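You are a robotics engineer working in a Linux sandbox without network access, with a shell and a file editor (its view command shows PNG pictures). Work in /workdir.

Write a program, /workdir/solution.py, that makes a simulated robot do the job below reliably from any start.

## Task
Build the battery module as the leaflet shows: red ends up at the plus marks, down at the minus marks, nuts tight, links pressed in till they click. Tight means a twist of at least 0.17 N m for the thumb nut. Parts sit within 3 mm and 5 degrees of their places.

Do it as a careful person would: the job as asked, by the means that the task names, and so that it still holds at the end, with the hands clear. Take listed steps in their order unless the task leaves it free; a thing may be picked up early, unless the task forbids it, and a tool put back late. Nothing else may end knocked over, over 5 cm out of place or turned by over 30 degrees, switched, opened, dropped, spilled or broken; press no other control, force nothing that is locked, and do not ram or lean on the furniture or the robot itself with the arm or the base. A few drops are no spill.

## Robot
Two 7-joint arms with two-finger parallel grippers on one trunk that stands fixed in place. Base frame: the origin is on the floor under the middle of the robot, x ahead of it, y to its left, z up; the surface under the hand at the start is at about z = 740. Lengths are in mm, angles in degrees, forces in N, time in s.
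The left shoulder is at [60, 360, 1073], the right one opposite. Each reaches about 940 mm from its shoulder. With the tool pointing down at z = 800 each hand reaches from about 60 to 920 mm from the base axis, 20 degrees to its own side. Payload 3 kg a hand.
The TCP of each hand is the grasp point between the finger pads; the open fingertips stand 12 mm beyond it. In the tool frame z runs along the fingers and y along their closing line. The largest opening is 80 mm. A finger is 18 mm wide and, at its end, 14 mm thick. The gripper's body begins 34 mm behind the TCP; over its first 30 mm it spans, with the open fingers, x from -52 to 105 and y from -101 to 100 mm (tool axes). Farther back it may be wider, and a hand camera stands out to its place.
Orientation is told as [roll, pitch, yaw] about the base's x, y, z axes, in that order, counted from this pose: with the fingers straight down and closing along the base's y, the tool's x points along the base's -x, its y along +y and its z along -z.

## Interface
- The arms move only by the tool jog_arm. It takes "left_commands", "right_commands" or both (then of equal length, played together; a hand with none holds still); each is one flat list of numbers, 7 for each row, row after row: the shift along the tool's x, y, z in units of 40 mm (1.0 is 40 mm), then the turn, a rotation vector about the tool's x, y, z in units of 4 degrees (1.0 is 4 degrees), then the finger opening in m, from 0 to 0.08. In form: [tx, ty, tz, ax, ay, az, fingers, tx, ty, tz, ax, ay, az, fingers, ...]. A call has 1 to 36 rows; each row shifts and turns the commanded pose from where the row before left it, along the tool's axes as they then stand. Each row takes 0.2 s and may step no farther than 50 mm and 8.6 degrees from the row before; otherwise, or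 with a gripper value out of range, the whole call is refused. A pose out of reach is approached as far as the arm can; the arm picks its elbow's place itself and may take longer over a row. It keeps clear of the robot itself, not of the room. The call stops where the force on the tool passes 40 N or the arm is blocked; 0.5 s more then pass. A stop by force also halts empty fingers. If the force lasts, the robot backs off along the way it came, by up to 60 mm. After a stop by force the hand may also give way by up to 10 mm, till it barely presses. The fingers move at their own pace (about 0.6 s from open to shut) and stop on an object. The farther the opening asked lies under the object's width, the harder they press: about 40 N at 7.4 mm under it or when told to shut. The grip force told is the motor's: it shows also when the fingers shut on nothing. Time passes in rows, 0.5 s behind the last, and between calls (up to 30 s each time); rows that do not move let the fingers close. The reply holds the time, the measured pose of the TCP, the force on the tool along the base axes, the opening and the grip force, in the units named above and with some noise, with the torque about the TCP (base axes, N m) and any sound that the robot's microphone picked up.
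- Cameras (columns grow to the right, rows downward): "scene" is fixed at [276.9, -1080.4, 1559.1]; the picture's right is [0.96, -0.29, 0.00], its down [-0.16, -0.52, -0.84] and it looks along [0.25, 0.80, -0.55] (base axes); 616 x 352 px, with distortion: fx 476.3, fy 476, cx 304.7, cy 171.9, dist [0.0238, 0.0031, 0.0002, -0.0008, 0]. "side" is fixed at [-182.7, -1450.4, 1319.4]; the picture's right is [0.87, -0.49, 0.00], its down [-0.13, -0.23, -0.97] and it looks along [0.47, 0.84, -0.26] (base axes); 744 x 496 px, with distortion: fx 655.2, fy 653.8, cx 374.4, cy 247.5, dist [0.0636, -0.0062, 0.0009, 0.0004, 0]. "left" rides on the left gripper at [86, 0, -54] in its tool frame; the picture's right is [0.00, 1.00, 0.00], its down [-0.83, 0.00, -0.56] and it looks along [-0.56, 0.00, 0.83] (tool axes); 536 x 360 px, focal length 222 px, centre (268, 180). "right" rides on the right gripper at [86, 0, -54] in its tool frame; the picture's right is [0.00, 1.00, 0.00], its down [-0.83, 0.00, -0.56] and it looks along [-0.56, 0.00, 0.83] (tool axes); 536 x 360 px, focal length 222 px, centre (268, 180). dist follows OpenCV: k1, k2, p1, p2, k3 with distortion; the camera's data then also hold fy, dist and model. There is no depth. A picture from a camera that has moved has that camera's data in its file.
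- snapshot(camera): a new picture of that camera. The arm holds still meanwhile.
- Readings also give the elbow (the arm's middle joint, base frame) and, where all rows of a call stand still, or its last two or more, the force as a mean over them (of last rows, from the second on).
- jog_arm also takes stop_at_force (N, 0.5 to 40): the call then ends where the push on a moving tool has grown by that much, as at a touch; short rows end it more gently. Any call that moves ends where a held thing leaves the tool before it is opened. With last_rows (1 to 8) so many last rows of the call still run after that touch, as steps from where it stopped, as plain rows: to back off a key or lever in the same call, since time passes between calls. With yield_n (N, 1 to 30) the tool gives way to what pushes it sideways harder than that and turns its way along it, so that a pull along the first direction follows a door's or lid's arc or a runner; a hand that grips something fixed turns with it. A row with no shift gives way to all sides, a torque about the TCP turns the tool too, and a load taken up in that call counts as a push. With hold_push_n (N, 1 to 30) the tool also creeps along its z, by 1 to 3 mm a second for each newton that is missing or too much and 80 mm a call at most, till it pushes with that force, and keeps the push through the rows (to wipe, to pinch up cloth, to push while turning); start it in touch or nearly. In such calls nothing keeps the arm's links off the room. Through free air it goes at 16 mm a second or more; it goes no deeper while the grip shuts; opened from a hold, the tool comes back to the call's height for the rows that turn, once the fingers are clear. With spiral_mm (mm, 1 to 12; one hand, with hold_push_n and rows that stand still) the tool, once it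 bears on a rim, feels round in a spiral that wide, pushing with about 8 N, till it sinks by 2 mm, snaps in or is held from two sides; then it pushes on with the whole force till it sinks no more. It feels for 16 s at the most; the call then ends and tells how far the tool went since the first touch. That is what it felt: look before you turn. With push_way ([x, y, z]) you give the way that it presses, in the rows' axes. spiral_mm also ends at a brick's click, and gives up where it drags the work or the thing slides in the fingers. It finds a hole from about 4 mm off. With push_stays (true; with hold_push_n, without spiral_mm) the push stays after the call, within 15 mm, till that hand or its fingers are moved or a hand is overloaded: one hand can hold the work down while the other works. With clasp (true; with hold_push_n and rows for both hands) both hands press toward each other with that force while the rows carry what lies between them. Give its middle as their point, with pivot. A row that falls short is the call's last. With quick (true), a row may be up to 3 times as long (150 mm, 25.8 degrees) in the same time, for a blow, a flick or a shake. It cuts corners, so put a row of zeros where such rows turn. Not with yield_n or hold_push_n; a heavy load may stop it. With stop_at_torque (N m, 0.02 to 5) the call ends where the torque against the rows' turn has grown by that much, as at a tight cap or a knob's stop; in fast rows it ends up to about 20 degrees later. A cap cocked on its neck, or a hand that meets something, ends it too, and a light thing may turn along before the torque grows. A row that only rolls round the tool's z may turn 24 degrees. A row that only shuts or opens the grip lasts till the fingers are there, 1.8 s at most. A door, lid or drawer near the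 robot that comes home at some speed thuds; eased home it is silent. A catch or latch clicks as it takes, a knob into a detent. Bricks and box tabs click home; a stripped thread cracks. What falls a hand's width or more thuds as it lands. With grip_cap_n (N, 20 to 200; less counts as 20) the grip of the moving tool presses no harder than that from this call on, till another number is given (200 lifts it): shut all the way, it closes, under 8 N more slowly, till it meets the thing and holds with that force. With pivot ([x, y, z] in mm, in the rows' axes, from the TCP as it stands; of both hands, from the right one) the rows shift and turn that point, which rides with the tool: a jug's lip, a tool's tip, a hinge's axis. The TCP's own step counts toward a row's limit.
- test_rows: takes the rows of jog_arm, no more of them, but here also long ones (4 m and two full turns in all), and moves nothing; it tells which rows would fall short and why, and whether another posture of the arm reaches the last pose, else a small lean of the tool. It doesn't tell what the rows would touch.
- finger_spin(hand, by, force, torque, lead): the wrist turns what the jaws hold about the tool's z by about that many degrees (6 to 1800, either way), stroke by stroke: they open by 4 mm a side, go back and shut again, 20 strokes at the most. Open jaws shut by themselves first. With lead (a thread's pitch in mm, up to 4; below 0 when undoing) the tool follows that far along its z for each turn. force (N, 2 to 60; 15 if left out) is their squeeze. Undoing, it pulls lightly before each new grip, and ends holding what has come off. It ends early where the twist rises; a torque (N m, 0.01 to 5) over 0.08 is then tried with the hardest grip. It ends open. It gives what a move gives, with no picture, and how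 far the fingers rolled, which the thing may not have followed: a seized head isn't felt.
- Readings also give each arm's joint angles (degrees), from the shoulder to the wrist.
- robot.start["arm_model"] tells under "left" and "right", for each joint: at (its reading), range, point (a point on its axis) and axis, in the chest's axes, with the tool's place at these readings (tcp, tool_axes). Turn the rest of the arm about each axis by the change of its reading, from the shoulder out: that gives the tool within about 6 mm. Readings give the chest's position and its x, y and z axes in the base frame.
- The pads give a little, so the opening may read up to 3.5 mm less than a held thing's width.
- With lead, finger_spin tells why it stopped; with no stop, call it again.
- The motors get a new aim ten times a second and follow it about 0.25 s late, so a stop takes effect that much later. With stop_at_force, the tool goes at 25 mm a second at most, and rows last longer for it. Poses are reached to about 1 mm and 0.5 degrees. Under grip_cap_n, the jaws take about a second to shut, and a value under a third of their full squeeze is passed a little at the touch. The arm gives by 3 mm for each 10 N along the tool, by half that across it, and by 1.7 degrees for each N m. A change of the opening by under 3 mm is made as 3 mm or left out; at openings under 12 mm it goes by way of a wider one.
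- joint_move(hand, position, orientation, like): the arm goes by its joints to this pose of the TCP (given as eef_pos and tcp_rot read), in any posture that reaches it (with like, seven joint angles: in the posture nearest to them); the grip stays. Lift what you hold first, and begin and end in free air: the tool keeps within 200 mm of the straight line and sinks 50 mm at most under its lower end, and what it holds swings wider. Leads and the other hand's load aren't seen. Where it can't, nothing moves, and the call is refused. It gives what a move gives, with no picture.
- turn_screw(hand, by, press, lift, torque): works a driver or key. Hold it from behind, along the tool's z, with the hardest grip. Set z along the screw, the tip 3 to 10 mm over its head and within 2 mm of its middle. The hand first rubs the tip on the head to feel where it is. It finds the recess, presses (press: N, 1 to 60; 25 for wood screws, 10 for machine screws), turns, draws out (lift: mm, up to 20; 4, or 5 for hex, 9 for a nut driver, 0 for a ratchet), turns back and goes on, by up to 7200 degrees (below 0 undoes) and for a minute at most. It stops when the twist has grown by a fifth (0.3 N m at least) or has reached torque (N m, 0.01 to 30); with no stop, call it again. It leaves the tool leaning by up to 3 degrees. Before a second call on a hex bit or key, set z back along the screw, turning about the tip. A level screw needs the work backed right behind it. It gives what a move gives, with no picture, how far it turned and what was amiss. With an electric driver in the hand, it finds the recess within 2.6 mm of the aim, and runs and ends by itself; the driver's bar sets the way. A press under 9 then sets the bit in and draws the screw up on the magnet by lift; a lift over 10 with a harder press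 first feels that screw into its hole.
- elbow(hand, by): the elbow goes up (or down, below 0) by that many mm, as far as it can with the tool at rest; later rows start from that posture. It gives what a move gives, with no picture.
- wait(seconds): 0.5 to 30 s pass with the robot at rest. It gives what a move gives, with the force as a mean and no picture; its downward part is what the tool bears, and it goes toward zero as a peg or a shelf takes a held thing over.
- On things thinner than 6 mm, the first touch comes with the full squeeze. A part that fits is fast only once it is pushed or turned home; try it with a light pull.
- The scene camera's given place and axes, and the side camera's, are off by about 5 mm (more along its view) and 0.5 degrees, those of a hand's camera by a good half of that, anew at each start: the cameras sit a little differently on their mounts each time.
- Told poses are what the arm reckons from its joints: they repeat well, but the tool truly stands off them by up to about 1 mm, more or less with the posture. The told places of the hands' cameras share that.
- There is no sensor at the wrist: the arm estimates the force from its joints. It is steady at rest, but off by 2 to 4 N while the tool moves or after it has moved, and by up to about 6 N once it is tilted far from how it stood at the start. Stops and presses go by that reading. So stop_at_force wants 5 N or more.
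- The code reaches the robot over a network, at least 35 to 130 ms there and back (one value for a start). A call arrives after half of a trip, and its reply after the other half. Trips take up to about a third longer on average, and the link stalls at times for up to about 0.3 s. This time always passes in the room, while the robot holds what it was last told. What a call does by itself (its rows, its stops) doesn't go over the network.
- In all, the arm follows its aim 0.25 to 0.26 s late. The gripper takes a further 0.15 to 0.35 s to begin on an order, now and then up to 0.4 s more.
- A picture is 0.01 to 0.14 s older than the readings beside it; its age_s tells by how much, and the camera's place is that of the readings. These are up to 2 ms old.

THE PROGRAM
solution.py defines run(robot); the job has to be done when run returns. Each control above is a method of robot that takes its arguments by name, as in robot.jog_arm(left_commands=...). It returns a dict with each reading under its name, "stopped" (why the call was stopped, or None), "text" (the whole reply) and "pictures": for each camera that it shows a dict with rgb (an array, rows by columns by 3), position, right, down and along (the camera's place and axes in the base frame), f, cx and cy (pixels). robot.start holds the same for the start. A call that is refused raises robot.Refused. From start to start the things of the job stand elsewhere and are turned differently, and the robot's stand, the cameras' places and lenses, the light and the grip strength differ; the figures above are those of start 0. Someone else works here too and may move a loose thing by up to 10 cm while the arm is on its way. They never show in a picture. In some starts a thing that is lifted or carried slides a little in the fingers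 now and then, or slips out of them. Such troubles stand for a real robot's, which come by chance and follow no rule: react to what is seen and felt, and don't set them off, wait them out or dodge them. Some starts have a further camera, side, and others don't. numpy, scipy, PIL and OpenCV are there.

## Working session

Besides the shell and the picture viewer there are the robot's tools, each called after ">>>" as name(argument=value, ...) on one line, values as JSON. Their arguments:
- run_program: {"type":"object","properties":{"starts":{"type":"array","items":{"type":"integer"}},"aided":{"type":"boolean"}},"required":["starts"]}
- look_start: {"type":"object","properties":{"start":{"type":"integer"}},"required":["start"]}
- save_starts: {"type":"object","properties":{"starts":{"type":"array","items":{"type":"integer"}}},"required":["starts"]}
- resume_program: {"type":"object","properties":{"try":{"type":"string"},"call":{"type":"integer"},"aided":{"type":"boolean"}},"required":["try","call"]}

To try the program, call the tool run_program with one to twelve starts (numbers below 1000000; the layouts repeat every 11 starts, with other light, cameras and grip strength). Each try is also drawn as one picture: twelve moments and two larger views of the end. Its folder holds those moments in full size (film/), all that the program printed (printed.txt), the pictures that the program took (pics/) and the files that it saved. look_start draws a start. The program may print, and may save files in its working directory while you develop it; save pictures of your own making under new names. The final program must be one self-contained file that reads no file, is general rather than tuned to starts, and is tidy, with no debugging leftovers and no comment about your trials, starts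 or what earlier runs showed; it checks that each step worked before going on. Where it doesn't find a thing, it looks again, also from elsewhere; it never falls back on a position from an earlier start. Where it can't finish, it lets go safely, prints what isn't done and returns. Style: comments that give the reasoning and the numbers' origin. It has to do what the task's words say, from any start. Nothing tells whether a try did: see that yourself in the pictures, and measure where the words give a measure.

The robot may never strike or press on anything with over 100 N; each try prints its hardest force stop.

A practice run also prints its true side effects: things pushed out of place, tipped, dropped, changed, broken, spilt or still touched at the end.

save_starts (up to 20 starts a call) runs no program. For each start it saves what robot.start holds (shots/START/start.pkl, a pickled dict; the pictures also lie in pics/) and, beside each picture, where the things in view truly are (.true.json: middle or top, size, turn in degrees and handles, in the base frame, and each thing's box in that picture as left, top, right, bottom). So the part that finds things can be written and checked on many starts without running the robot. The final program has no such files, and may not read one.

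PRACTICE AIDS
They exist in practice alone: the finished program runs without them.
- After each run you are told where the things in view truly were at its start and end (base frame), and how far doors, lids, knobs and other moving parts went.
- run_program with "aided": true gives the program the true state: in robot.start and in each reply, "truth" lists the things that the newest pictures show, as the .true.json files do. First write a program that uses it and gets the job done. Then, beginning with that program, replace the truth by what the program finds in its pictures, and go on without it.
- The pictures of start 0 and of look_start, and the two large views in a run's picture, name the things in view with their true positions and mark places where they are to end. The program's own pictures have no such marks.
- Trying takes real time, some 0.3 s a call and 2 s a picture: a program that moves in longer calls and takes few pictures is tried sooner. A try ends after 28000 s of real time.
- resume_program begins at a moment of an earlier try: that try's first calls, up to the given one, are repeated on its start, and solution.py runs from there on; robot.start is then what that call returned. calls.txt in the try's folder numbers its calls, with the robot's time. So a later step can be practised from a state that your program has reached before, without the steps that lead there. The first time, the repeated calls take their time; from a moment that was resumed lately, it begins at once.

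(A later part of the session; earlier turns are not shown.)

```bash
cd /workdir; ls; ls src w; wc -l src/*; cat w/build.sh
```

```text
__pycache__
log.txt
pics
runs
shots
solution.py
src
start0
w
src:
a_head.py
b_shapes.py
c_vision.py
d_arm.py
e_plan.py
f_job.py
rec.py
z_dev.py

w:
a.py
build.sh
cache.py
col.py
d.py
dry.py
e1.py
e2.py
e3.py
e4.py
e5.py
fit0.py
geo.py
l1.txt
l2.txt
lib0.py
lib1.py
m.py
m0.png
m1.png
m2.png
map.py
o.png
o2.png
p1.py
p2.py
p3.py
p4.py
p5.py
pf.py
rec.py
res.py
show.py
t.py
t2.py
t3.py
t4.py
tail.py
things0.pkl
things1.pkl
things10.pkl
things2.pkl
things3.pkl
things4.pkl
things5.pkl
things6.pkl
things7.pkl
things8.pkl
things9.pkl
v.py
x1.py
x2.py
x3.py
   73 src/a_head.py
  153 src/b_shapes.py
  508 src/c_vision.py
  156 src/d_arm.py
  215 src/e_plan.py
  416 src/f_job.py
   30 src/rec.py
  102 src/z_dev.py
 1653 total
#!/bin/bash
# build.sh dev|final [extra tail]
cd /workdir/src
if [ "$1" = final ]; then cat a_head.py b_shapes.py c_vision.py d_arm.py e_plan.py f_job.py | grep -v '#DEV$' > ../solution.py
else cat a_head.py b_shapes.py c_vision.py d_arm.py e_plan.py f_job.py z_dev.py $2 > ../solution.py; fi
python3 -m py_compile ../solution.py && wc -l ../solution.py
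```

```bash
cd /workdir; cat src/a_head.py src/b_shapes.py
```

```text
"""Build the battery module of the leaflet: cells, top frame, thumb nuts, links.

The hand cameras find every thing by fitting its measured shape to the pictures.
A part that does not lie ready for its place (on its side, or too far out) is first
set down upright on free table. Over its place, one picture shows both the part in
the fingers and the holder, so that the errors of arm and camera cancel.
Lengths are in mm, angles in degrees; a pose is a 4 x 4 matrix in the base frame.
"""
import itertools

import cv2
import numpy as np
from scipy.ndimage import map_coordinates
from scipy.spatial import cKDTree
from scipy.spatial.transform import Rotation

TABLE = 740.0
EX, EY, EZ = np.eye(3)
DOWN = np.diag([-1.0, 1.0, -1.0])  # the tool's axes at roll = pitch = yaw = 0


class Trouble(Exception):
    """A step went wrong in a way that a fresh look and another try may mend."""


# ---------------------------------------------------------------- geometry

def turn(degrees):
    """Rotation matrix (or matrices) for a rotation vector given in degrees."""
    return Rotation.from_rotvec(np.radians(degrees)).as_matrix()


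def rotvec(matrix):
    return np.degrees(Rotation.from_matrix(matrix).as_rotvec())


def pose(place=(0, 0, 0), axes=np.eye(3)):
    """One pose, or a stack of them."""
    place, axes = np.asarray(place, float), np.asarray(axes, float)
    out = np.zeros(np.broadcast_shapes(place.shape[:-1], axes.shape[:-2]) + (4, 4))
    out[..., :3, :3], out[..., :3, 3], out[..., 3, 3] = axes, place, 1
    return out


def carry(frame, points):
    """Points given in a frame (or in each of a stack of frames), seen from outside it."""
    return points @ np.swapaxes(frame[..., :3, :3], -1, -2) + frame[..., None, :3, 3]


def nudged(frame, change):
    """The pose shifted by change[:3] and turned about its own origin by change[3:]."""
    change = np.asarray(change, float)
    return pose(frame[..., :3, 3] + change[..., :3], turn(change[..., 3:]) @ frame[..., :3, :3])


def raised(frame, by):
    return pose(frame[..., :3, 3] + np.multiply.outer(by, EZ), frame[..., :3, :3])


def angle(a, b):
    return np.degrees(np.arctan2(np.linalg.norm(np.cross(a, b), axis=-1), np.sum(a * b, -1)))


def swing(a, b):
    """Rotation vector of the shortest turn that takes direction a to direction b."""
    axis = np.cross(a, b)
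    size = np.linalg.norm(axis, axis=-1, keepdims=True)
    return np.where(size > 1e-9, axis / np.maximum(size, 1e-9), EX) * angle(a, b)[..., None]


def tool_axes(yaw=0.0, pitch=0.0):
    return turn(np.multiply.outer(yaw, EZ)) @ turn(np.multiply.outer(pitch, EY)) @ DOWN


# ---------------------------------------------------------------- shapes
# All sizes were measured in close pictures of the hand cameras.

class Prism:
    """A convex outline in x and y, drawn out along z, in one colour class.
    With `facing` it is a flat print (a mark, a hole's mouth) seen from +z or -z only."""

    def __init__(self, outline, z, colour=None, facing=0):
        self.outline, self.z = np.array(outline, float), z
        self.colour, self.facing = colour, facing
        self.corners = np.array([[*point, height] for height in z for point in self.outline])
        self.sides = np.roll(self.outline, -1, 0) - self.outline
        outward = np.c_[self.sides[:, 1], -self.sides[:, 0], 0 * self.sides[:, 0]]
        outward /= np.linalg.norm(outward, axis=1)[:, None]
        self.normals = np.vstack([outward, EZ, -EZ])
        self.levels = np.r_[np.sum(outward[:, :2] * self.outline, 1), z[1], -z[0]]

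    def outside(self, points):
        return (points @ self.normals.T - self.levels).max(-1)

    def skin(self, spacing):
        """Points spread over the surface, each with its normal (rows of six)."""
        def spread(low, high, least=1):
            count = max(least, round((high - low) / spacing))
            return low + (np.arange(count) + 0.5) * (high - low) / count

        rows = []
        if not self.facing:
            ends = np.cumsum(np.linalg.norm(self.sides, axis=1))
            for way in spread(0, ends[-1], 6):
                i = np.searchsorted(ends, way)
                point = self.outline[i] + self.sides[i] * (1 - (ends[i] - way) / np.linalg.norm(self.sides[i]))
                rows += [[*point, z, *self.normals[i]] for z in spread(*self.z)]
        low, high = self.outline.min(0), self.outline.max(0)
        for x, y in itertools.product(spread(low[0], high[0], 2), spread(low[1], high[1], 2)):
            if self.outside(np.array([x, y, np.mean(self.z)])) <= 0:
                rows += [[x, y, self.z[way > 0], 0, 0, way] for way in (-1, 1) if way != -self.facing]
        return np.array(rows)


def block(x, y, z, colour=None, facing=0):
    return Prism([(x[0], y[0]), (x[1], y[0]), (x[1], y[1]), (x[0], y[1])], z, colour, facing)


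def rod(x, radius, z, colour=None, facing=0):
    around = np.radians(np.arange(0, 360, 15))
    return Prism(np.c_[x + radius * np.cos(around), radius * np.sin(around)], z, colour, facing)


def both(half):
    return -half, half


def at(z):
    """The z range of a flat print."""
    return z - 0.06, z + 0.06


class Shape:
    """A kind of thing: its prisms, the colour to look for first, and the ways it can rest
    on the table (axes, the height of its origin, and a malus for how rare that is)."""

    def __init__(self, name, prisms, seed=None, rests=(), spacing=8):
        self.name, self.prisms, self.seed, self.rests = name, prisms, seed, rests
        self.solids = [prism for prism in prisms if not prism.facing]
        self.corners = np.vstack([prism.corners for prism in self.solids])
        probes, colours = [], []
        for prism in prisms:
            skin = prism.skin(spacing)
            for other in prisms:
                if other is not prism:
                    skin = skin[other.outside(skin[:, :3] + 0.03 * skin[:, 3:]) > 0]
            if prism.colour:
                probes += list(skin)
                colours += [prism.colour] * len(skin)
        self.probes, self.colours = np.array(probes), np.array(colours)
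        self.anchors = self.probes[np.isin(self.colours, (seed, "mark", "warm")), :3]
        self.area = np.prod(np.sort(np.ptp(self.corners, axis=0))[1:])
        self.lever = np.linalg.norm(self.corners, axis=1).max()
        self.cloud = np.vstack([self.corners] + [prism.skin(8)[:, :3] for prism in self.solids])


class Thing:
    def __init__(self, shape, frame):
        self.shape, self.pose = shape, frame

    @property
    def place(self):
        return self.pose[:3, 3]

    def cloud(self):
        return carry(self.pose, self.shape.cloud)


UPRIGHT, ON_SIDE, ON_END, INVERTED = np.eye(3), turn(90 * EX), turn(90 * EY), turn(180 * EX)
SLOTS = 26.0 * np.arange(-2.5, 3)  # pockets and frame holes, along the holder
STUDS = both(98.0)

# The cell's z points to its red end.
CELL = Shape("cell", [
    rod(0, 10.4, (-34.2, 22.5), "teal"), rod(0, 10.8, (22.5, 33), "red"),
    rod(0, 9.5, (-35, -34.2)), rod(0, 10.5, (33, 35)),
    rod(0, 9.05, at(35), "red", 1), rod(0, 8.45, at(-35), "pale", -1),
], "teal", [(UPRIGHT, 35, 0), (INVERTED, 40, 0), (INVERTED, 35, 0.02), (ON_SIDE, 10.5, 0.02)], spacing=10)
FRAME = Shape("top frame", [
    block(both(111), both(18), both(7.3)),
    *(block(both(111), both(18), at(7.28 * way), "pale", way) for way in both(1)),
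    *(rod(x, 6.35, at(7.3), "hole", 1) for x in SLOTS),
    *(rod(x, 10.9, at(-7.3), "hole", -1) for x in SLOTS),
    *(rod(x, 4.7, at(7.3 * way), "hole", way) for x in STUDS for way in both(1)),
], "pale", [(UPRIGHT, 7.3, 0), (INVERTED, 7.3, 0.02)], spacing=13)
NUT = Shape("thumb nut", [rod(0, 12.15, (-2.8, 8.3), "dark"), rod(0, 6.6, (-8.3, -2.8), "dark")],
            "dark", [(UPRIGHT, 8.3, 0), (ON_SIDE, 12.15, 0.05), (INVERTED, 8.3, 0.05)], spacing=6)
# On its side a link lies on the edges of its plate and its handle, 3 degrees past level.
LINK = Shape("link", [
    block(both(19.7), both(6.6), (-3, 10.5), "warm"), block(both(21.7), both(8.2), (-5.7, -3), "warm"),
    *(rod(x, 4.5, (-11.5, -5.7), "warm") for x in both(13)),
], "orange", [(turn(93 * EX), 7.6, 0), (UPRIGHT, 11.5, 0.02), (INVERTED, 10.5, 0.05)], spacing=6)
RACK = Shape("rack", [
    block(both(65), both(20), (0, 24), "pale"), *(rod(x, 12.5, at(24), None, 1) for x in (-42, 0, 42)),
], "pale", [(UPRIGHT, 0, 0)], spacing=14)
# The leaflet (421 x 301, leaning back by 30 degrees) has z along its lower edge and y up.
# The strip of table before it tells it from a larger sheet farther off.
LEAFLET = Shape("leaflet", [
    Prism([(0, 3), (4, 1), (154, 262), (150, 264)], both(210.5), "pale"),
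    block((4, 190), (0, 2), both(210.5), "pale"), block((-30, -4), (-0.1, 0), both(210.5), "table"),
], "pale", [(ON_SIDE, 0, 0)], spacing=45)
PARTS = {CELL: 6, FRAME: 1, NUT: 2, LINK: 3}
PAD = [8.45, 9.3, 10.1, -8.4, 7.94, -5.1]


def holder_shape(colours=("mark",) * 6):
    """The holder, x along the row of pockets, with its marks on the +y side."""
    return Shape("holder", [
        block(both(124), (-32, 44.5), (0, 8), "pale"), block(both(111), both(18), (8, 31), "dark"),
        *(block((x - 10, x + 10), (22, 40), at(8.3), colour, 1) for x, colour in zip(SLOTS, colours)),
        *(rod(x, 7, (31, 73.5)) for x in STUDS), *(rod(x, 3, (73.5, 107.5)) for x in STUDS),
    ], "red", [(UPRIGHT, 0, 0)], spacing=20)


def hand_boxes(opening):
    """Fingers (tip, middle, root), palm, camera and wrist as boxes in the tool frame."""
    gap = opening / 2
    fingers = [(both(9.5), (gap, gap + 13), (-5, 12)), (both(9.5), (gap + 5, gap + 19), (-14, -5)),
               (both(10.5), (gap + 7, gap + 25), (-34, -14))]
    fingers += [(x, (-y[1], -y[0]), z) for x, y, z in fingers]
    body = [(both(27), both(101), (-50, -34)), (both(32), both(102), (-100, -50)),
            ((-53, 30), both(24), (-100, -46)), ((30, 97), both(24), (-110, -46)),
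            ((97, 106), both(24), (-110, -55)), (both(38), both(98), (-155, -100)),
            (both(46), both(46), (-290, -100))]
    return np.array(fingers + body, float)
```

```bash
cd /workdir; cat src/c_vision.py
```

```text
# ---------------------------------------------------------------- pictures

# A hand camera in the tool frame, as told: its columns are right, down and along.
CAMERA = pose([86, 0, -53.5], np.transpose([[0, 1, 0], [-0.8266, 0, -0.5628], [-0.5628, 0, 0.8266]]))
# For each colour class, the mix of red, green and blue (the table being 1, 1, 1) that is
# higher on it than round it. Mixes that sum to zero do not see shadows on the table.
EDGE_MIX = {"teal": (-1, 1, 0), "red": (1, -1, 0), "warm": (0.5, 0, -0.5), "pale": (1, 0, -1),
            "white": (0, 1, 0), "mark": (1, 0, 0), "dark": (0, -1, 0), "hole": (0, -1, 0)}
# For each colour class that is searched for, the prisms that may look like it.
LOOKS = {"teal": ["teal"], "red": ["red", "warm"], "orange": ["warm"], "warm": ["red", "warm"],
         "pale": ["pale", "white"], "white": ["pale", "white"], "dark": ["dark", "hole", None]}


def grown(mask, pixels):
    return cv2.dilate(mask.astype(np.uint8), np.ones((2 * pixels + 1,) * 2, np.uint8)) > 0


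def ramp(value, zero, one):
    return np.clip((value - zero) / (one - zero), 0, 1)


class View:
    """One picture of a hand camera, with colours taken relative to the table's."""

    def __init__(self, picture, arm):
        self.arm, self.opening = arm, arm.width
        self.rgb = picture["rgb"].astype(np.float32)
        self.focal, self.centre = picture["f"], np.array([picture["cx"], picture["cy"]]) - 0.5
        axes = Rotation.from_matrix(np.transpose([picture[k] for k in ("right", "down", "along")]))
        self.told = pose(picture["position"], axes.as_matrix()) @ np.linalg.inv(pose(
            CAMERA[:3, 3], Rotation.from_matrix(CAMERA[:3, :3]).as_matrix()))
        self.lead = self.told[:3, 3] - arm.told[:3, 3]
        self.size = np.array(self.rgb.shape[1::-1])
        pixels = np.dstack(np.meshgrid(*map(np.arange, self.size)))
        self.rays = np.dstack([(pixels - self.centre) / self.focal, np.ones(pixels.shape[:2])]).astype(np.float32)
        self.classify()
        self.cover([])

    @property
    def tool(self):
        return pose(self.told[:3, 3] + self.arm.bias, self.told[:3, :3])

    @property
    def camera(self):
        return self.tool @ nudged(CAMERA, self.arm.mount)

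    def classify(self):
        smooth = cv2.GaussianBlur(self.rgb, (0, 0), 0.6) + 6  # the 6 calms the grain of dark pixels
        if self.arm.table_colour is None:
            spots = pose([[x, y, TABLE] for x in range(350, 900, 10) for y in range(-450, 450, 10)])
            u, v, _, seen = self.pixels(spots[:, :3, 3])
            self.arm.table_colour = np.median(smooth[v[seen], u[seen]], 0)
        logs = np.log(smooth / self.arm.table_colour)
        like = (np.ptp(logs, axis=2) < 0.12) & (abs(logs[..., 1]) < 0.7)
        self.table = np.median(smooth[like], 0) if like.sum() > 2000 else self.arm.table_colour
        red, light, blue = np.moveaxis(np.log(smooth / self.table), 2, 0)
        red, blue = red - light, blue - light
        teal, warm = ramp(red, -0.25, -0.6), ramp(red, 0.45, 0.75)
        grey = ramp(red - blue, 0.1, 0.22) * (1 - warm)
        # A nut's top is a dark grey; its sides mirror the table, but far darker than a shadow.
        dark = np.maximum(ramp(light, -1.1, -1.6), grey * ramp(light, -0.5, -0.8))
        self.classes = {
            "teal": teal, "red": warm * ramp(blue, -0.6, -0.35), "orange": warm * ramp(blue, -0.35, -0.6),
            "warm": ramp(red - blue, 0.5, 0.9), "pale": grey * ramp(light, -0.9, -0.6),
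            "white": grey * ramp(light, -0.15, 0.1), "dark": dark * (1 - teal) * (1 - warm),
            "hole": ramp(light, 0.1, -0.3), "table": ramp(np.hypot(red, blue), 0.16, 0.08) * ramp(light, -1.2, -0.9)}
        self.classes["mark"] = np.maximum(self.classes["red"], grey * ramp(light, 0.1, 0.3))

    def edge_image(self, colour):
        return self.rgb @ (np.array(EDGE_MIX[colour]) / self.table).astype(np.float32)

    def project(self, points, camera=None):
        """Column, row and depth of points in the base frame."""
        camera = self.camera if camera is None else camera
        local = (points - camera[:3, 3]) @ camera[:3, :3]
        depth = local[..., 2:]
        return np.concatenate([self.centre + self.focal * local[..., :2] / np.maximum(depth, 1), depth], -1)

    def pixels(self, points):
        spots = self.project(points)
        inside = np.all((spots[..., :2] > 0) & (spots[..., :2] < self.size - 1), -1) & (spots[..., 2] > 10)
        u, v = np.moveaxis(np.clip(spots[..., :2] + 0.5, 0, self.size - 1).astype(int), -1, 0)
        return u, v, spots[..., 2], inside

    def render(self, prisms, frame):
        """For each pixel, the depth at which its ray meets the prisms (else infinite), and
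        the number of the prism that it meets."""
        depth = np.full(self.rays.shape[:2], np.inf, np.float32)
        number = np.full(depth.shape, -1, np.int8)
        eye = np.linalg.inv(frame) @ self.camera
        for k, prism in enumerate(prisms):
            spots = self.project(prism.corners, eye)
            low, high = np.zeros(2, int), self.size
            if spots[:, 2].min() > 1:
                low = np.clip(spots[:, :2].min(0), 0, self.size).astype(int)
                high = np.clip(spots[:, :2].max(0) + 2, 0, self.size).astype(int)
            if spots[:, 2].max() < 1 or (high <= low).any():
                continue
            window = np.s_[low[1]:high[1], low[0]:high[0]]
            slope = np.tensordot((prism.normals @ eye[:3, :3]).astype(np.float32), self.rays[window], (1, 2))
            reach = (prism.levels - prism.normals @ eye[:3, 3]).astype(np.float32)[:, None, None] / (slope + 1e-9)
            enter, leave = np.where(slope < 0, reach, 0).max(0), np.where(slope < 0, np.inf, reach).min(0)
            front = (enter < leave) & (enter < depth[window])
            depth[window][front], number[window][front] = enter[front], k
        return depth, number

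    def cover(self, things):
        """Start afresh from what is known to stand in the picture: the hand and these things."""
        hand = self.render([block(*box) for box in hand_boxes(self.opening)[:8]], self.tool)[0]
        self.depth = cv2.erode(hand, np.ones((5, 5), np.uint8))
        self.clutter = np.isfinite(self.depth)  # where any colour may show: the hand, the leaflet
        self.claimed = dict.fromkeys(self.classes, self.clutter)
        for thing in things:
            self.add(thing)

    def add(self, thing):
        depth, number = self.render(thing.shape.prisms, thing.pose)
        front = depth < self.depth
        self.depth = np.minimum(self.depth, depth)
        for colour, looks in LOOKS.items() if front.any() else ():
            mask = np.array([prism.colour in looks for prism in thing.shape.prisms] + [False])[number]
            self.claimed[colour] = (self.claimed[colour] & grown(~front, 2)) | grown(mask & front, 2)
        if thing.shape is LEAFLET:
            self.clutter = self.clutter | grown(number == 0, 2)

    def strange(self, colour):
        """Pixels of a colour that no known thing accounts for."""
        return (self.classes[colour] > 0.5) & ~self.claimed[colour] & ~self.clutter


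# ---------------------------------------------------------------- fitting outlines

def outline_samples(spots, merge):
    """Points 2 px apart on the outlines of convex point sets, as (set, corner, next corner,
    share of the way, normal). With merge, points that another set covers are left out."""
    hulls = [cv2.convexHull(s[:, :2].astype(np.float32), returnPoints=False).ravel() for s in spots]
    edges = []
    for points, hull in zip(spots, hulls):
        start, side = points[hull, :2], points[np.roll(hull, -1), :2] - points[hull, :2]
        length = np.maximum(np.linalg.norm(side, axis=1), 1e-6)
        edges.append((start, side, length, np.c_[side[:, 1], -side[:, 0]] / length[:, None]))
    for k, (hull, (start, side, length, normal)) in enumerate(zip(hulls, edges)):
        ends = np.cumsum(length)
        way = np.arange(1, ends[-1], max(2, ends[-1] / 400))
        i = np.searchsorted(ends, way)
        left = ends[i] - way
        keep = (length[i] < 6) | (np.minimum(left, length[i] - left) > 1.5)  # blur rounds the corners
        share = 1 - left / length[i]
        beyond = start[i] + share[:, None] * side[i] + normal[i]
        for j, (other, _, _, outward) in enumerate(edges):
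            if merge and j != k:
                keep &= (beyond @ outward.T - np.sum(other * outward, 1)).max(1) > 1
        yield hull[i][keep], np.roll(hull, -1)[i][keep], share[keep, None], normal[i][keep]


def nearest_edge(image, points, normals, reach):
    """How far along each normal the image falls most steeply, and by how much per pixel."""
    steps = np.arange(-reach - 1, reach + 1.01, 0.25)
    line = (points[:, None] + steps[:, None] * normals[:, None]).astype(np.float32)
    values = map_coordinates(image, [line[..., 1], line[..., 0]], order=3, cval=np.nan, prefilter=False)
    fall, steps = values[:, :-4] - values[:, 4:], steps[2:-2]
    peak = (fall[:, 1:-1] >= fall[:, :-2]) & (fall[:, 1:-1] >= fall[:, 2:])
    worth = np.where(peak, fall[:, 1:-1], 0) * np.exp(-0.5 * (steps[1:-1] / reach) ** 2)
    best, each = worth.argmax(1) + 1, np.arange(len(points))
    a, b, c = (np.nan_to_num(fall[each, best + k]) for k in (-1, 0, 1))
    shift = steps[best] + 0.25 * np.clip((a - c) / np.minimum(2 * (a - 2 * b + c), -1e-9), -1, 1)
    return shift, np.where(worth.max(1) > 0, b, 0)


class Outline:
    """Prisms whose joint outline is to match the edges in a view. `where` gives, for the
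    unknowns, the camera's pose in the prisms' frame. `sides` may pick samples by their normal."""

    def __init__(self, view, prisms, where, merge=True, sides=None):
        self.view, self.prisms, self.where, self.merge, self.sides = view, prisms, where, merge, sides
        self.images = {colour: view.edge_image(colour) for colour in EDGE_MIX.keys() & {p.colour for p in prisms}}

    def equations(self, unknowns, reach):
        view = self.view
        cameras = [self.where(unknowns + nudge) for nudge in 0.01 * np.eye(len(unknowns) + 1)[:, 1:]]
        prisms = [p for p in self.prisms if view.project(p.corners, cameras[0])[:, 2].min() > 10
                  and p.facing * (cameras[0][2, 3] - p.z[0]) >= 0]
        spots = [np.array([view.project(p.corners, camera) for camera in cameras]) for p in prisms]
        for prism, corners, (a, b, share, normals) in zip(
                prisms, spots, outline_samples([s[0] for s in spots], self.merge)):
            if prism.colour not in self.images:
                continue
            points = corners[:, a] * (1 - share) + corners[:, b] * share
            good = np.all((points[0, :, :2] > 2) & (points[0, :, :2] < view.size - 3), 1)
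            if self.sides:
                good &= self.sides(normals)
            else:
                for offset in both(2):
                    u, v = np.clip(points[0, :, :2] + offset * normals + 0.5, 0, view.size - 1).astype(int).T
                    good &= view.depth[v, u] > points[0, :, 2] - 3
            if good.any():
                points, normals = points[:, good, :2], normals[good]
                shift, fall = nearest_edge(self.images[prism.colour], points[0], normals, reach)
                slope = np.sum((points[1:] - points[0]) * normals, 2).T / 0.01
                yield np.c_[slope, np.ones(len(shift)), np.where(fall > 0.035, shift, np.nan)]  # weaker: grain


def fit(outlines, doubt, reaches=(5, 3, 2, 2)):
    """Unknowns (expected at 0, within `doubt`) that lay the outlines on the edges, by robust
    least squares, looking `reaches` px for an edge. Also gives the share that lies on one.
    Light and blur move all edges in or out by some 0.4 px; that is one more unknown."""
    unknowns, stiffness = np.zeros(len(doubt)), np.r_[doubt, 0.4] ** -2.0
    for reach in reaches:
        rows = np.vstack([np.zeros((0, len(doubt) + 2))]
                         + [row for outline in outlines for row in outline.equations(unknowns, reach)])
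        found = rows[np.isfinite(rows[:, -1])]
        if len(found) < 10:
            return unknowns, 0.0
        slope, shift, step = found[:, :-1], found[:, -1], 0 * stiffness
        for _ in range(8):
            rest = shift - slope @ step
            # Neighbouring samples err alike, so each counts as good to 1 px only.
            weighted = slope.T / (1 + (rest / max(0.3, 1.5 * np.median(abs(rest)))) ** 2)
            step = np.linalg.solve(weighted @ slope + np.diag(stiffness),
                                   weighted @ shift - stiffness * np.r_[unknowns, 0])
        unknowns = unknowns + step[:-1]
    return unknowns, np.sum(1 / (1 + (rest / 0.8) ** 4)) / len(rows)


def outlines_of(shape, view, where):
    prints = [prism for prism in shape.prisms if prism.facing]
    return [Outline(view, shape.solids, where), Outline(view, prints, where, merge=False)]


def refine(shape, views, frame, doubt, reaches=(5, 3, 2, 2), about=None):
    """The pose near `frame` that fits the views best, after the share of its outline that
    lies on edges. The doubt is in shifts and turns along the axes of the pose `about`."""
    about = pose(frame[:3, 3]) if about is None else about
    local = np.linalg.inv(about) @ frame

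    def moved(x):
        return about @ pose(x[:3], turn(x[3:])) @ local

    outlines = []
    for view in views:
        if view.pixels(carry(frame, shape.probes[:, :3]))[3].any():
            outlines += outlines_of(shape, view, lambda x, eye=view.camera: np.linalg.inv(moved(x)) @ eye)
    change, share = fit(outlines, doubt, reaches)
    return share, moved(change)


# ---------------------------------------------------------------- finding things

RANDOM = np.random.default_rng(0)
SLIDING = np.array([1, 1, 0.02, 0.02, 0.02, 1])  # how a thing that rests on the table can move
ANYHOW = np.ones(6)


def agreement(shape, views, frames):
    """For each pose, the share of its surface in view that shows the shape's colours.
    What is hidden, or has that colour for a known reason, counts neither way."""
    hit, seen = np.zeros(len(frames)), np.zeros(len(frames))
    points = carry(frames, shape.probes[:, :3]).astype(np.float32)
    normals = (shape.probes[:, 3:] @ frames[:, :3, :3].transpose(0, 2, 1)).astype(np.float32)
    for view in views:
        u, v, depth, inside = view.pixels(points)
        sight = view.camera[:3, 3].astype(np.float32) - points
        facing = np.sum(sight * normals, 2) / np.linalg.norm(sight, axis=2)
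        weight = np.clip(2 * facing, 0, 1) * (inside & (depth < view.depth[v, u] - 3))
        for colour in sorted(set(shape.colours)):
            these = shape.colours == colour
            spots = v[:, these], u[:, these]
            counts = weight[:, these] * ~view.claimed[colour][spots]
            hit += np.sum(counts * view.classes[colour][spots], 1)
            seen += counts.sum(1)
    return hit / (seen + 0.06 * len(shape.probes) * np.sqrt(len(views)))  # the unseen earns nothing


def overlap(shape, views, frame):
    """How well the silhouette matches: the share of it that has the shape's colours, less the
    share of a 4 mm margin that has them too. Up to 1; near 0 where little of it is in view."""
    good, area = 0.0, 0.15
    for view in views:
        depth, number = view.render(shape.prisms, frame)
        whole, shown = number >= 0, depth < view.depth - 3
        if not shown.any():
            continue
        matches = [view.classes[prism.colour][shown & (number == k) & ~view.claimed[prism.colour]]
                   for k, prism in enumerate(shape.prisms) if prism.colour]
        matches = np.concatenate(matches)
        if len(matches):
            scale = view.focal / np.median(depth[whole])  # px per mm
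            margin = grown(shown, int(np.ceil(4 * scale))) & ~whole
            spill = (margin & view.strange(shape.seed)).sum() / max(margin.sum(), 1)
            weight = scale * len(matches) / max(whole.sum(), shape.area * scale ** 2 / 3)
            good, area = good + weight * (matches.mean() - spill), area + weight
    return good / area


def blobs(shape, view):
    """The rays through each unexplained patch of the shape's colour that suits its size."""
    count, labels, stats, middles = cv2.connectedComponentsWithStats(view.strange(shape.seed).astype(np.uint8))
    camera = view.camera
    for k in np.flatnonzero(stats[1:, cv2.CC_STAT_AREA] > 12) + 1:
        ray = camera[:3, :3] @ view.rays[int(middles[k, 1]), int(middles[k, 0])]
        depth = (TABLE + 15 - camera[2, 3]) / min(ray[2], -0.01)
        area = stats[k, cv2.CC_STAT_AREA] * (depth / view.focal) ** 2
        if shape is LEAFLET:
            fits = stats[k, cv2.CC_STAT_AREA] > 3000
        else:
            fits = 100 < area < 5 * shape.area and on_table(camera[:3, 3] + depth * ray, -120)
        if fits:
            yield camera[:3, 3], view.rays[labels == k] @ camera[:3, :3].T


def guesses(shape, views, count, resting):
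    """Poses that put a point of the shape's surface on an unexplained pixel of its colour."""
    patches = [patch for view in views for patch in blobs(shape, view)]
    if not patches:
        return np.zeros((0, 4, 4))
    each = count // len(patches) + 1
    count = each * len(patches)
    origins = np.repeat([origin for origin, _ in patches], each, 0)
    rays = np.vstack([RANDOM.choice(rays, each) for _, rays in patches])
    if resting:
        rests = RANDOM.integers(len(shape.rests), size=count)
        yaws = RANDOM.uniform(*both(40 if shape is LEAFLET else 180), (count, 1))  # it faces the robot
        axes = turn(yaws * EZ) @ np.array([rest[0] for rest in shape.rests])[rests]
        height = TABLE + np.array([rest[1] for rest in shape.rests])[rests]
    else:
        axes = Rotation.from_quat(RANDOM.normal(size=(count, 4))).as_matrix()
        height = TABLE - (shape.corners @ axes[:, 2].T).min(0) + 100 * RANDOM.random(count) ** 3
    anchors = np.einsum("nij,nj->ni", axes, RANDOM.choice(shape.anchors, count))
    reach = (height + anchors[:, 2] - origins[:, 2]) / np.minimum(rays[:, 2], -0.01)
    frames = pose(origins + rays * reach[:, None] - anchors, axes)
    return frames[on_table(frames[:, :3, 3]) & (reach > 0)]


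def on_table(points, margin=0):
    """The table between its front edge, the wall at its left and the stock at its back."""
    x, y = points[..., 0], points[..., 1]
    return (x > 260 + margin) & (x < 1060 - margin) & (y > -600 + margin) & (y < 620 - margin)


def climb(shape, views, frames, freedom):
    """Improve each pose by ever smaller random steps."""
    scores = agreement(shape, views, frames)
    for stride in np.geomspace(max(5, shape.lever / 8), 1, 5 + int(shape.lever / 60)):
        steps = RANDOM.normal(size=(len(frames), 24, 6)) * freedom * np.repeat([stride, 80 * stride / shape.lever], 3)
        trials = nudged(np.repeat(frames, 24, 0), steps.reshape(-1, 6))
        results = agreement(shape, views, trials).reshape(-1, 24)
        better = results.max(1) > scores
        frames[better] = trials.reshape(-1, 24, 4, 4)[np.arange(len(frames)), results.argmax(1)][better]
        scores = np.maximum(scores, results.max(1))
    order = np.argsort(-scores)
    return frames[order], scores[order]


def peaks(shape, views, frames, freedom, count):
    """Of many rough poses, up to `count` that differ and match well, the best first."""
    if not len(frames):
        return []
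    chosen = []
    for frame in frames[np.argsort(-agreement(shape, views, frames))[:600]]:
        near = [np.linalg.norm(frame[:3, 3] - other[:3, 3]) < max(25, shape.lever / 4) for other in chosen]
        if sum(near) < max(4, 32 / count) and len(chosen) < 4 * count:
            chosen.append(frame)
    distinct = []
    for frame, score in zip(*climb(shape, views, np.array(chosen), freedom)):
        if score > 0.2 and len(distinct) < count and all(apart(shape, frame, other) > 9 for other in distinct):
            distinct.append(frame)
    return sorted(((overlap(shape, views, frame), frame) for frame in distinct), key=first, reverse=True)


def judge(shape, views, frame, freedom):
    """The refined pose, after its quality: the mean of how its area and its edges match."""
    reaches = (20, 12, 6, 3, 2) if shape is LEAFLET else (6, 4, 2, 2)
    share, frame = refine(shape, views, frame, max(5, shape.lever / 10) * freedom, reaches)
    area = overlap(shape, views, frame)
    return min((area + share) / 2, 1.5 * area), frame


def best_pose(shape, views, rough, spread=3):
    """The pose of a part near a rough one, after its quality. The ways of resting differ
    little in outline, so each gets a search of its own, and the rarer ones must match better.
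    A poor match means that the part leans on something or stands on it."""
    best = (0.0, rough)
    for axes, height, rarity in shape.rests:
        places = np.c_[rough[:2, 3] + spread * RANDOM.normal(size=(300, 2)), np.full(300, TABLE + height)]
        frames = pose(places, turn(RANDOM.uniform(0, 360, (300, 1)) * EZ) @ axes)
        for area, frame in peaks(shape, views, frames, SLIDING, 3)[:2]:
            if area > best[0] - 0.25:
                quality, frame = judge(shape, views, frame, SLIDING)
                best = max(best, (quality - rarity, frame), key=first)
    if best[0] < 0.7:
        frames = nudged(rough, RANDOM.normal(size=(500, 6)) * RANDOM.random((500, 1)) * np.repeat([6, 30], 3))
        for _, frame in peaks(shape, views, frames, ANYHOW, 3):
            quality, frame = judge(shape, views, frame, ANYHOW)
            best = max(best, (quality - 0.08, frame), key=first)
    if shape is FRAME:  # its row of holes also fits one pitch off
        for frame in best[1] @ pose([[26, 0, 0], [-26, 0, 0]]):
            best = max(best, judge(shape, views, frame, SLIDING), key=first)
    return best


def renewed(shape, view, frame):
    """A part's pose from one close picture, after its quality. One picture tells height
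    poorly, so what was known of the way it rests holds unless it matches clearly worse."""
    freedom = ANYHOW / 2
    for axes, height, _ in shape.rests:
        up = frame[2, :3]  # in the part's axes
        level = axes[2] if abs(axes[2, 2]) > 0.9 else np.r_[up[:2] / max(np.hypot(*up[:2]), 0.01), axes[2, 2]]
        if abs(frame[2, 3] - TABLE - height) < 2.5 and angle(up, level) < 6:
            frame = pose([*frame[:2, 3], TABLE + height], frame[:3, :3] @ turn(swing(level, up)))
            freedom = SLIDING
    kept = judge(shape, [view], frame, freedom)
    other = best_pose(shape, [view], frame)
    alike = apart(shape, kept[1], other[1]) < 10
    return kept if kept[0] > other[0] - (0.12 if alike else 0.05) else other


def first(pair):
    return pair[0]


def apart(shape, a, b):
    """How far two poses differ, in mm, but for the shape's symmetry."""
    tilt = angle(a[:3, 2], b[:3, 2])
    spin = 0 if shape in (CELL, NUT) else 90 - abs(90 - angle(a[:3, 0], b[:3, 0]))
    return np.linalg.norm(a[:3, 3] - b[:3, 3]) + shape.lever * np.radians(max(tilt, spin))


def find(shape, views, count=1):
    """Up to `count` things of a shape. Those at rest on the table are looked for first, and
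    a middling match is taken only when two searches have shown no better one."""
    found, matches = [], []

    def accept(least):
        for quality, frame in sorted(matches, key=first, reverse=True):
            if quality > least and len(found) < count and overlap(shape, views, frame) > 0.25:
                found.append(Thing(shape, frame))
                for view in views:
                    view.add(found[-1])

    for resting, least in (True, 0.68), (True, 0.56), (False, 0.56), (True, 0.5), (False, 0.5):
        if len(found) < count and (resting or shape in PARTS):
            frames = guesses(shape, views, 3000, resting)
            for _, frame in peaks(shape, views, frames, SLIDING if resting else ANYHOW, 6 + 2 * count):
                known = any(apart(shape, frame, other) < 9 for _, other in matches)
                if len(found) < count and not known and overlap(shape, views, frame) > 0.25:
                    matches.append(best_pose(shape, views, frame) if shape in PARTS
                                   else judge(shape, views, frame, SLIDING))
                    DBG(shape.name,round(matches[-1][0],2),(matches[-1][1][:3,3].round(1),round(angle(matches[-1][1][:3,2],EZ))),resting)  #DEV
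                    accept(0.68)
            accept(least)
    return found


def pad_outlines(view, mount):
    """The outer edges of the black finger pads: the one thing in view that rides with the tool."""
    def where(x):
        return nudged(CAMERA, mount(x))

    outlines = []
    for way in both(1):
        gap = view.opening / 2
        front = block(at(PAD[0]), sorted(way * np.array([gap + 1, gap + PAD[1]])), (-4, PAD[2]), "dark")
        top = block((PAD[3], 8), sorted(way * np.array([gap + 1, gap + PAD[4]])), at(PAD[5]), "dark")
        for face, end in ((front, -1), (top, 1)):
            outlines.append(Outline(view, [face], where,
                                    sides=lambda n, way=way, end=end: (way * n[:, 0] > 0.3) | (end * n[:, 1] > 0.95)))
    return outlines


def mount_from_pads(views):
    """A first value for how the camera sits off its told place, which may be 8 mm."""
    best = (0, np.zeros(6))
    for start in itertools.product((0, -5, 5), (0, -5, 5), (0,), (0,), (0,), (0,)):
        outlines = [outline for view in views for outline in pad_outlines(view, lambda x: start + x)]
        change, support = fit(outlines, [4, 4, 4, 0.1, 0.1, 0.1], (9, 6, 4, 2))
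        best = max(best, (support, start + change), key=first)
    return best[1]


def calibrate(arm, views, holder):
    """Fit the camera's mount to the finger pads and to the holder's marks, seen from several
    sides. Returns where the holder then stands for this arm."""
    marks, start = [prism for prism in holder.shape.prisms if prism.facing], arm.mount

    def holder_at(x):
        return nudged(holder.pose, [*x[6:9], 0, 0, x[9]])

    outlines = pad_outlines(views[-1], lambda x: start + x[:6]) + pad_outlines(views[-2], lambda x: start + x[:6])
    for view in views:
        outlines.append(Outline(view, marks, lambda x, tool=view.tool: np.linalg.inv(holder_at(x)) @ tool
                                @ nudged(CAMERA, start + x[:6]), merge=False))
    change, support = fit(outlines, [2, 2, 2, 0.5, 0.5, 0.5, 5, 5, 2, 2], (6, 4, 3, 2, 2))
    if support < 0.4:
        raise Trouble("the holder's marks are not seen clearly")
    arm.mount = start + change[:6]
    return holder_at(change)


def plus_marks(views, holder):
    """For each pocket, whether its mark is a red plus (else it is a white minus)."""
    votes = np.zeros(6)
    spots = np.array([[[x + dx, 31 + dy, 8.3] for dx in both(6) for dy in both(5)] for x in SLOTS])
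    for view in views:
        u, v, depth, inside = view.pixels(carry(holder.pose, spots))
        clear = inside & (depth < view.depth[v, u] + 5)
        votes += np.sum(clear * (view.classes["red"][v, u] - view.classes["white"][v, u]), 1)
    return votes > 0
```

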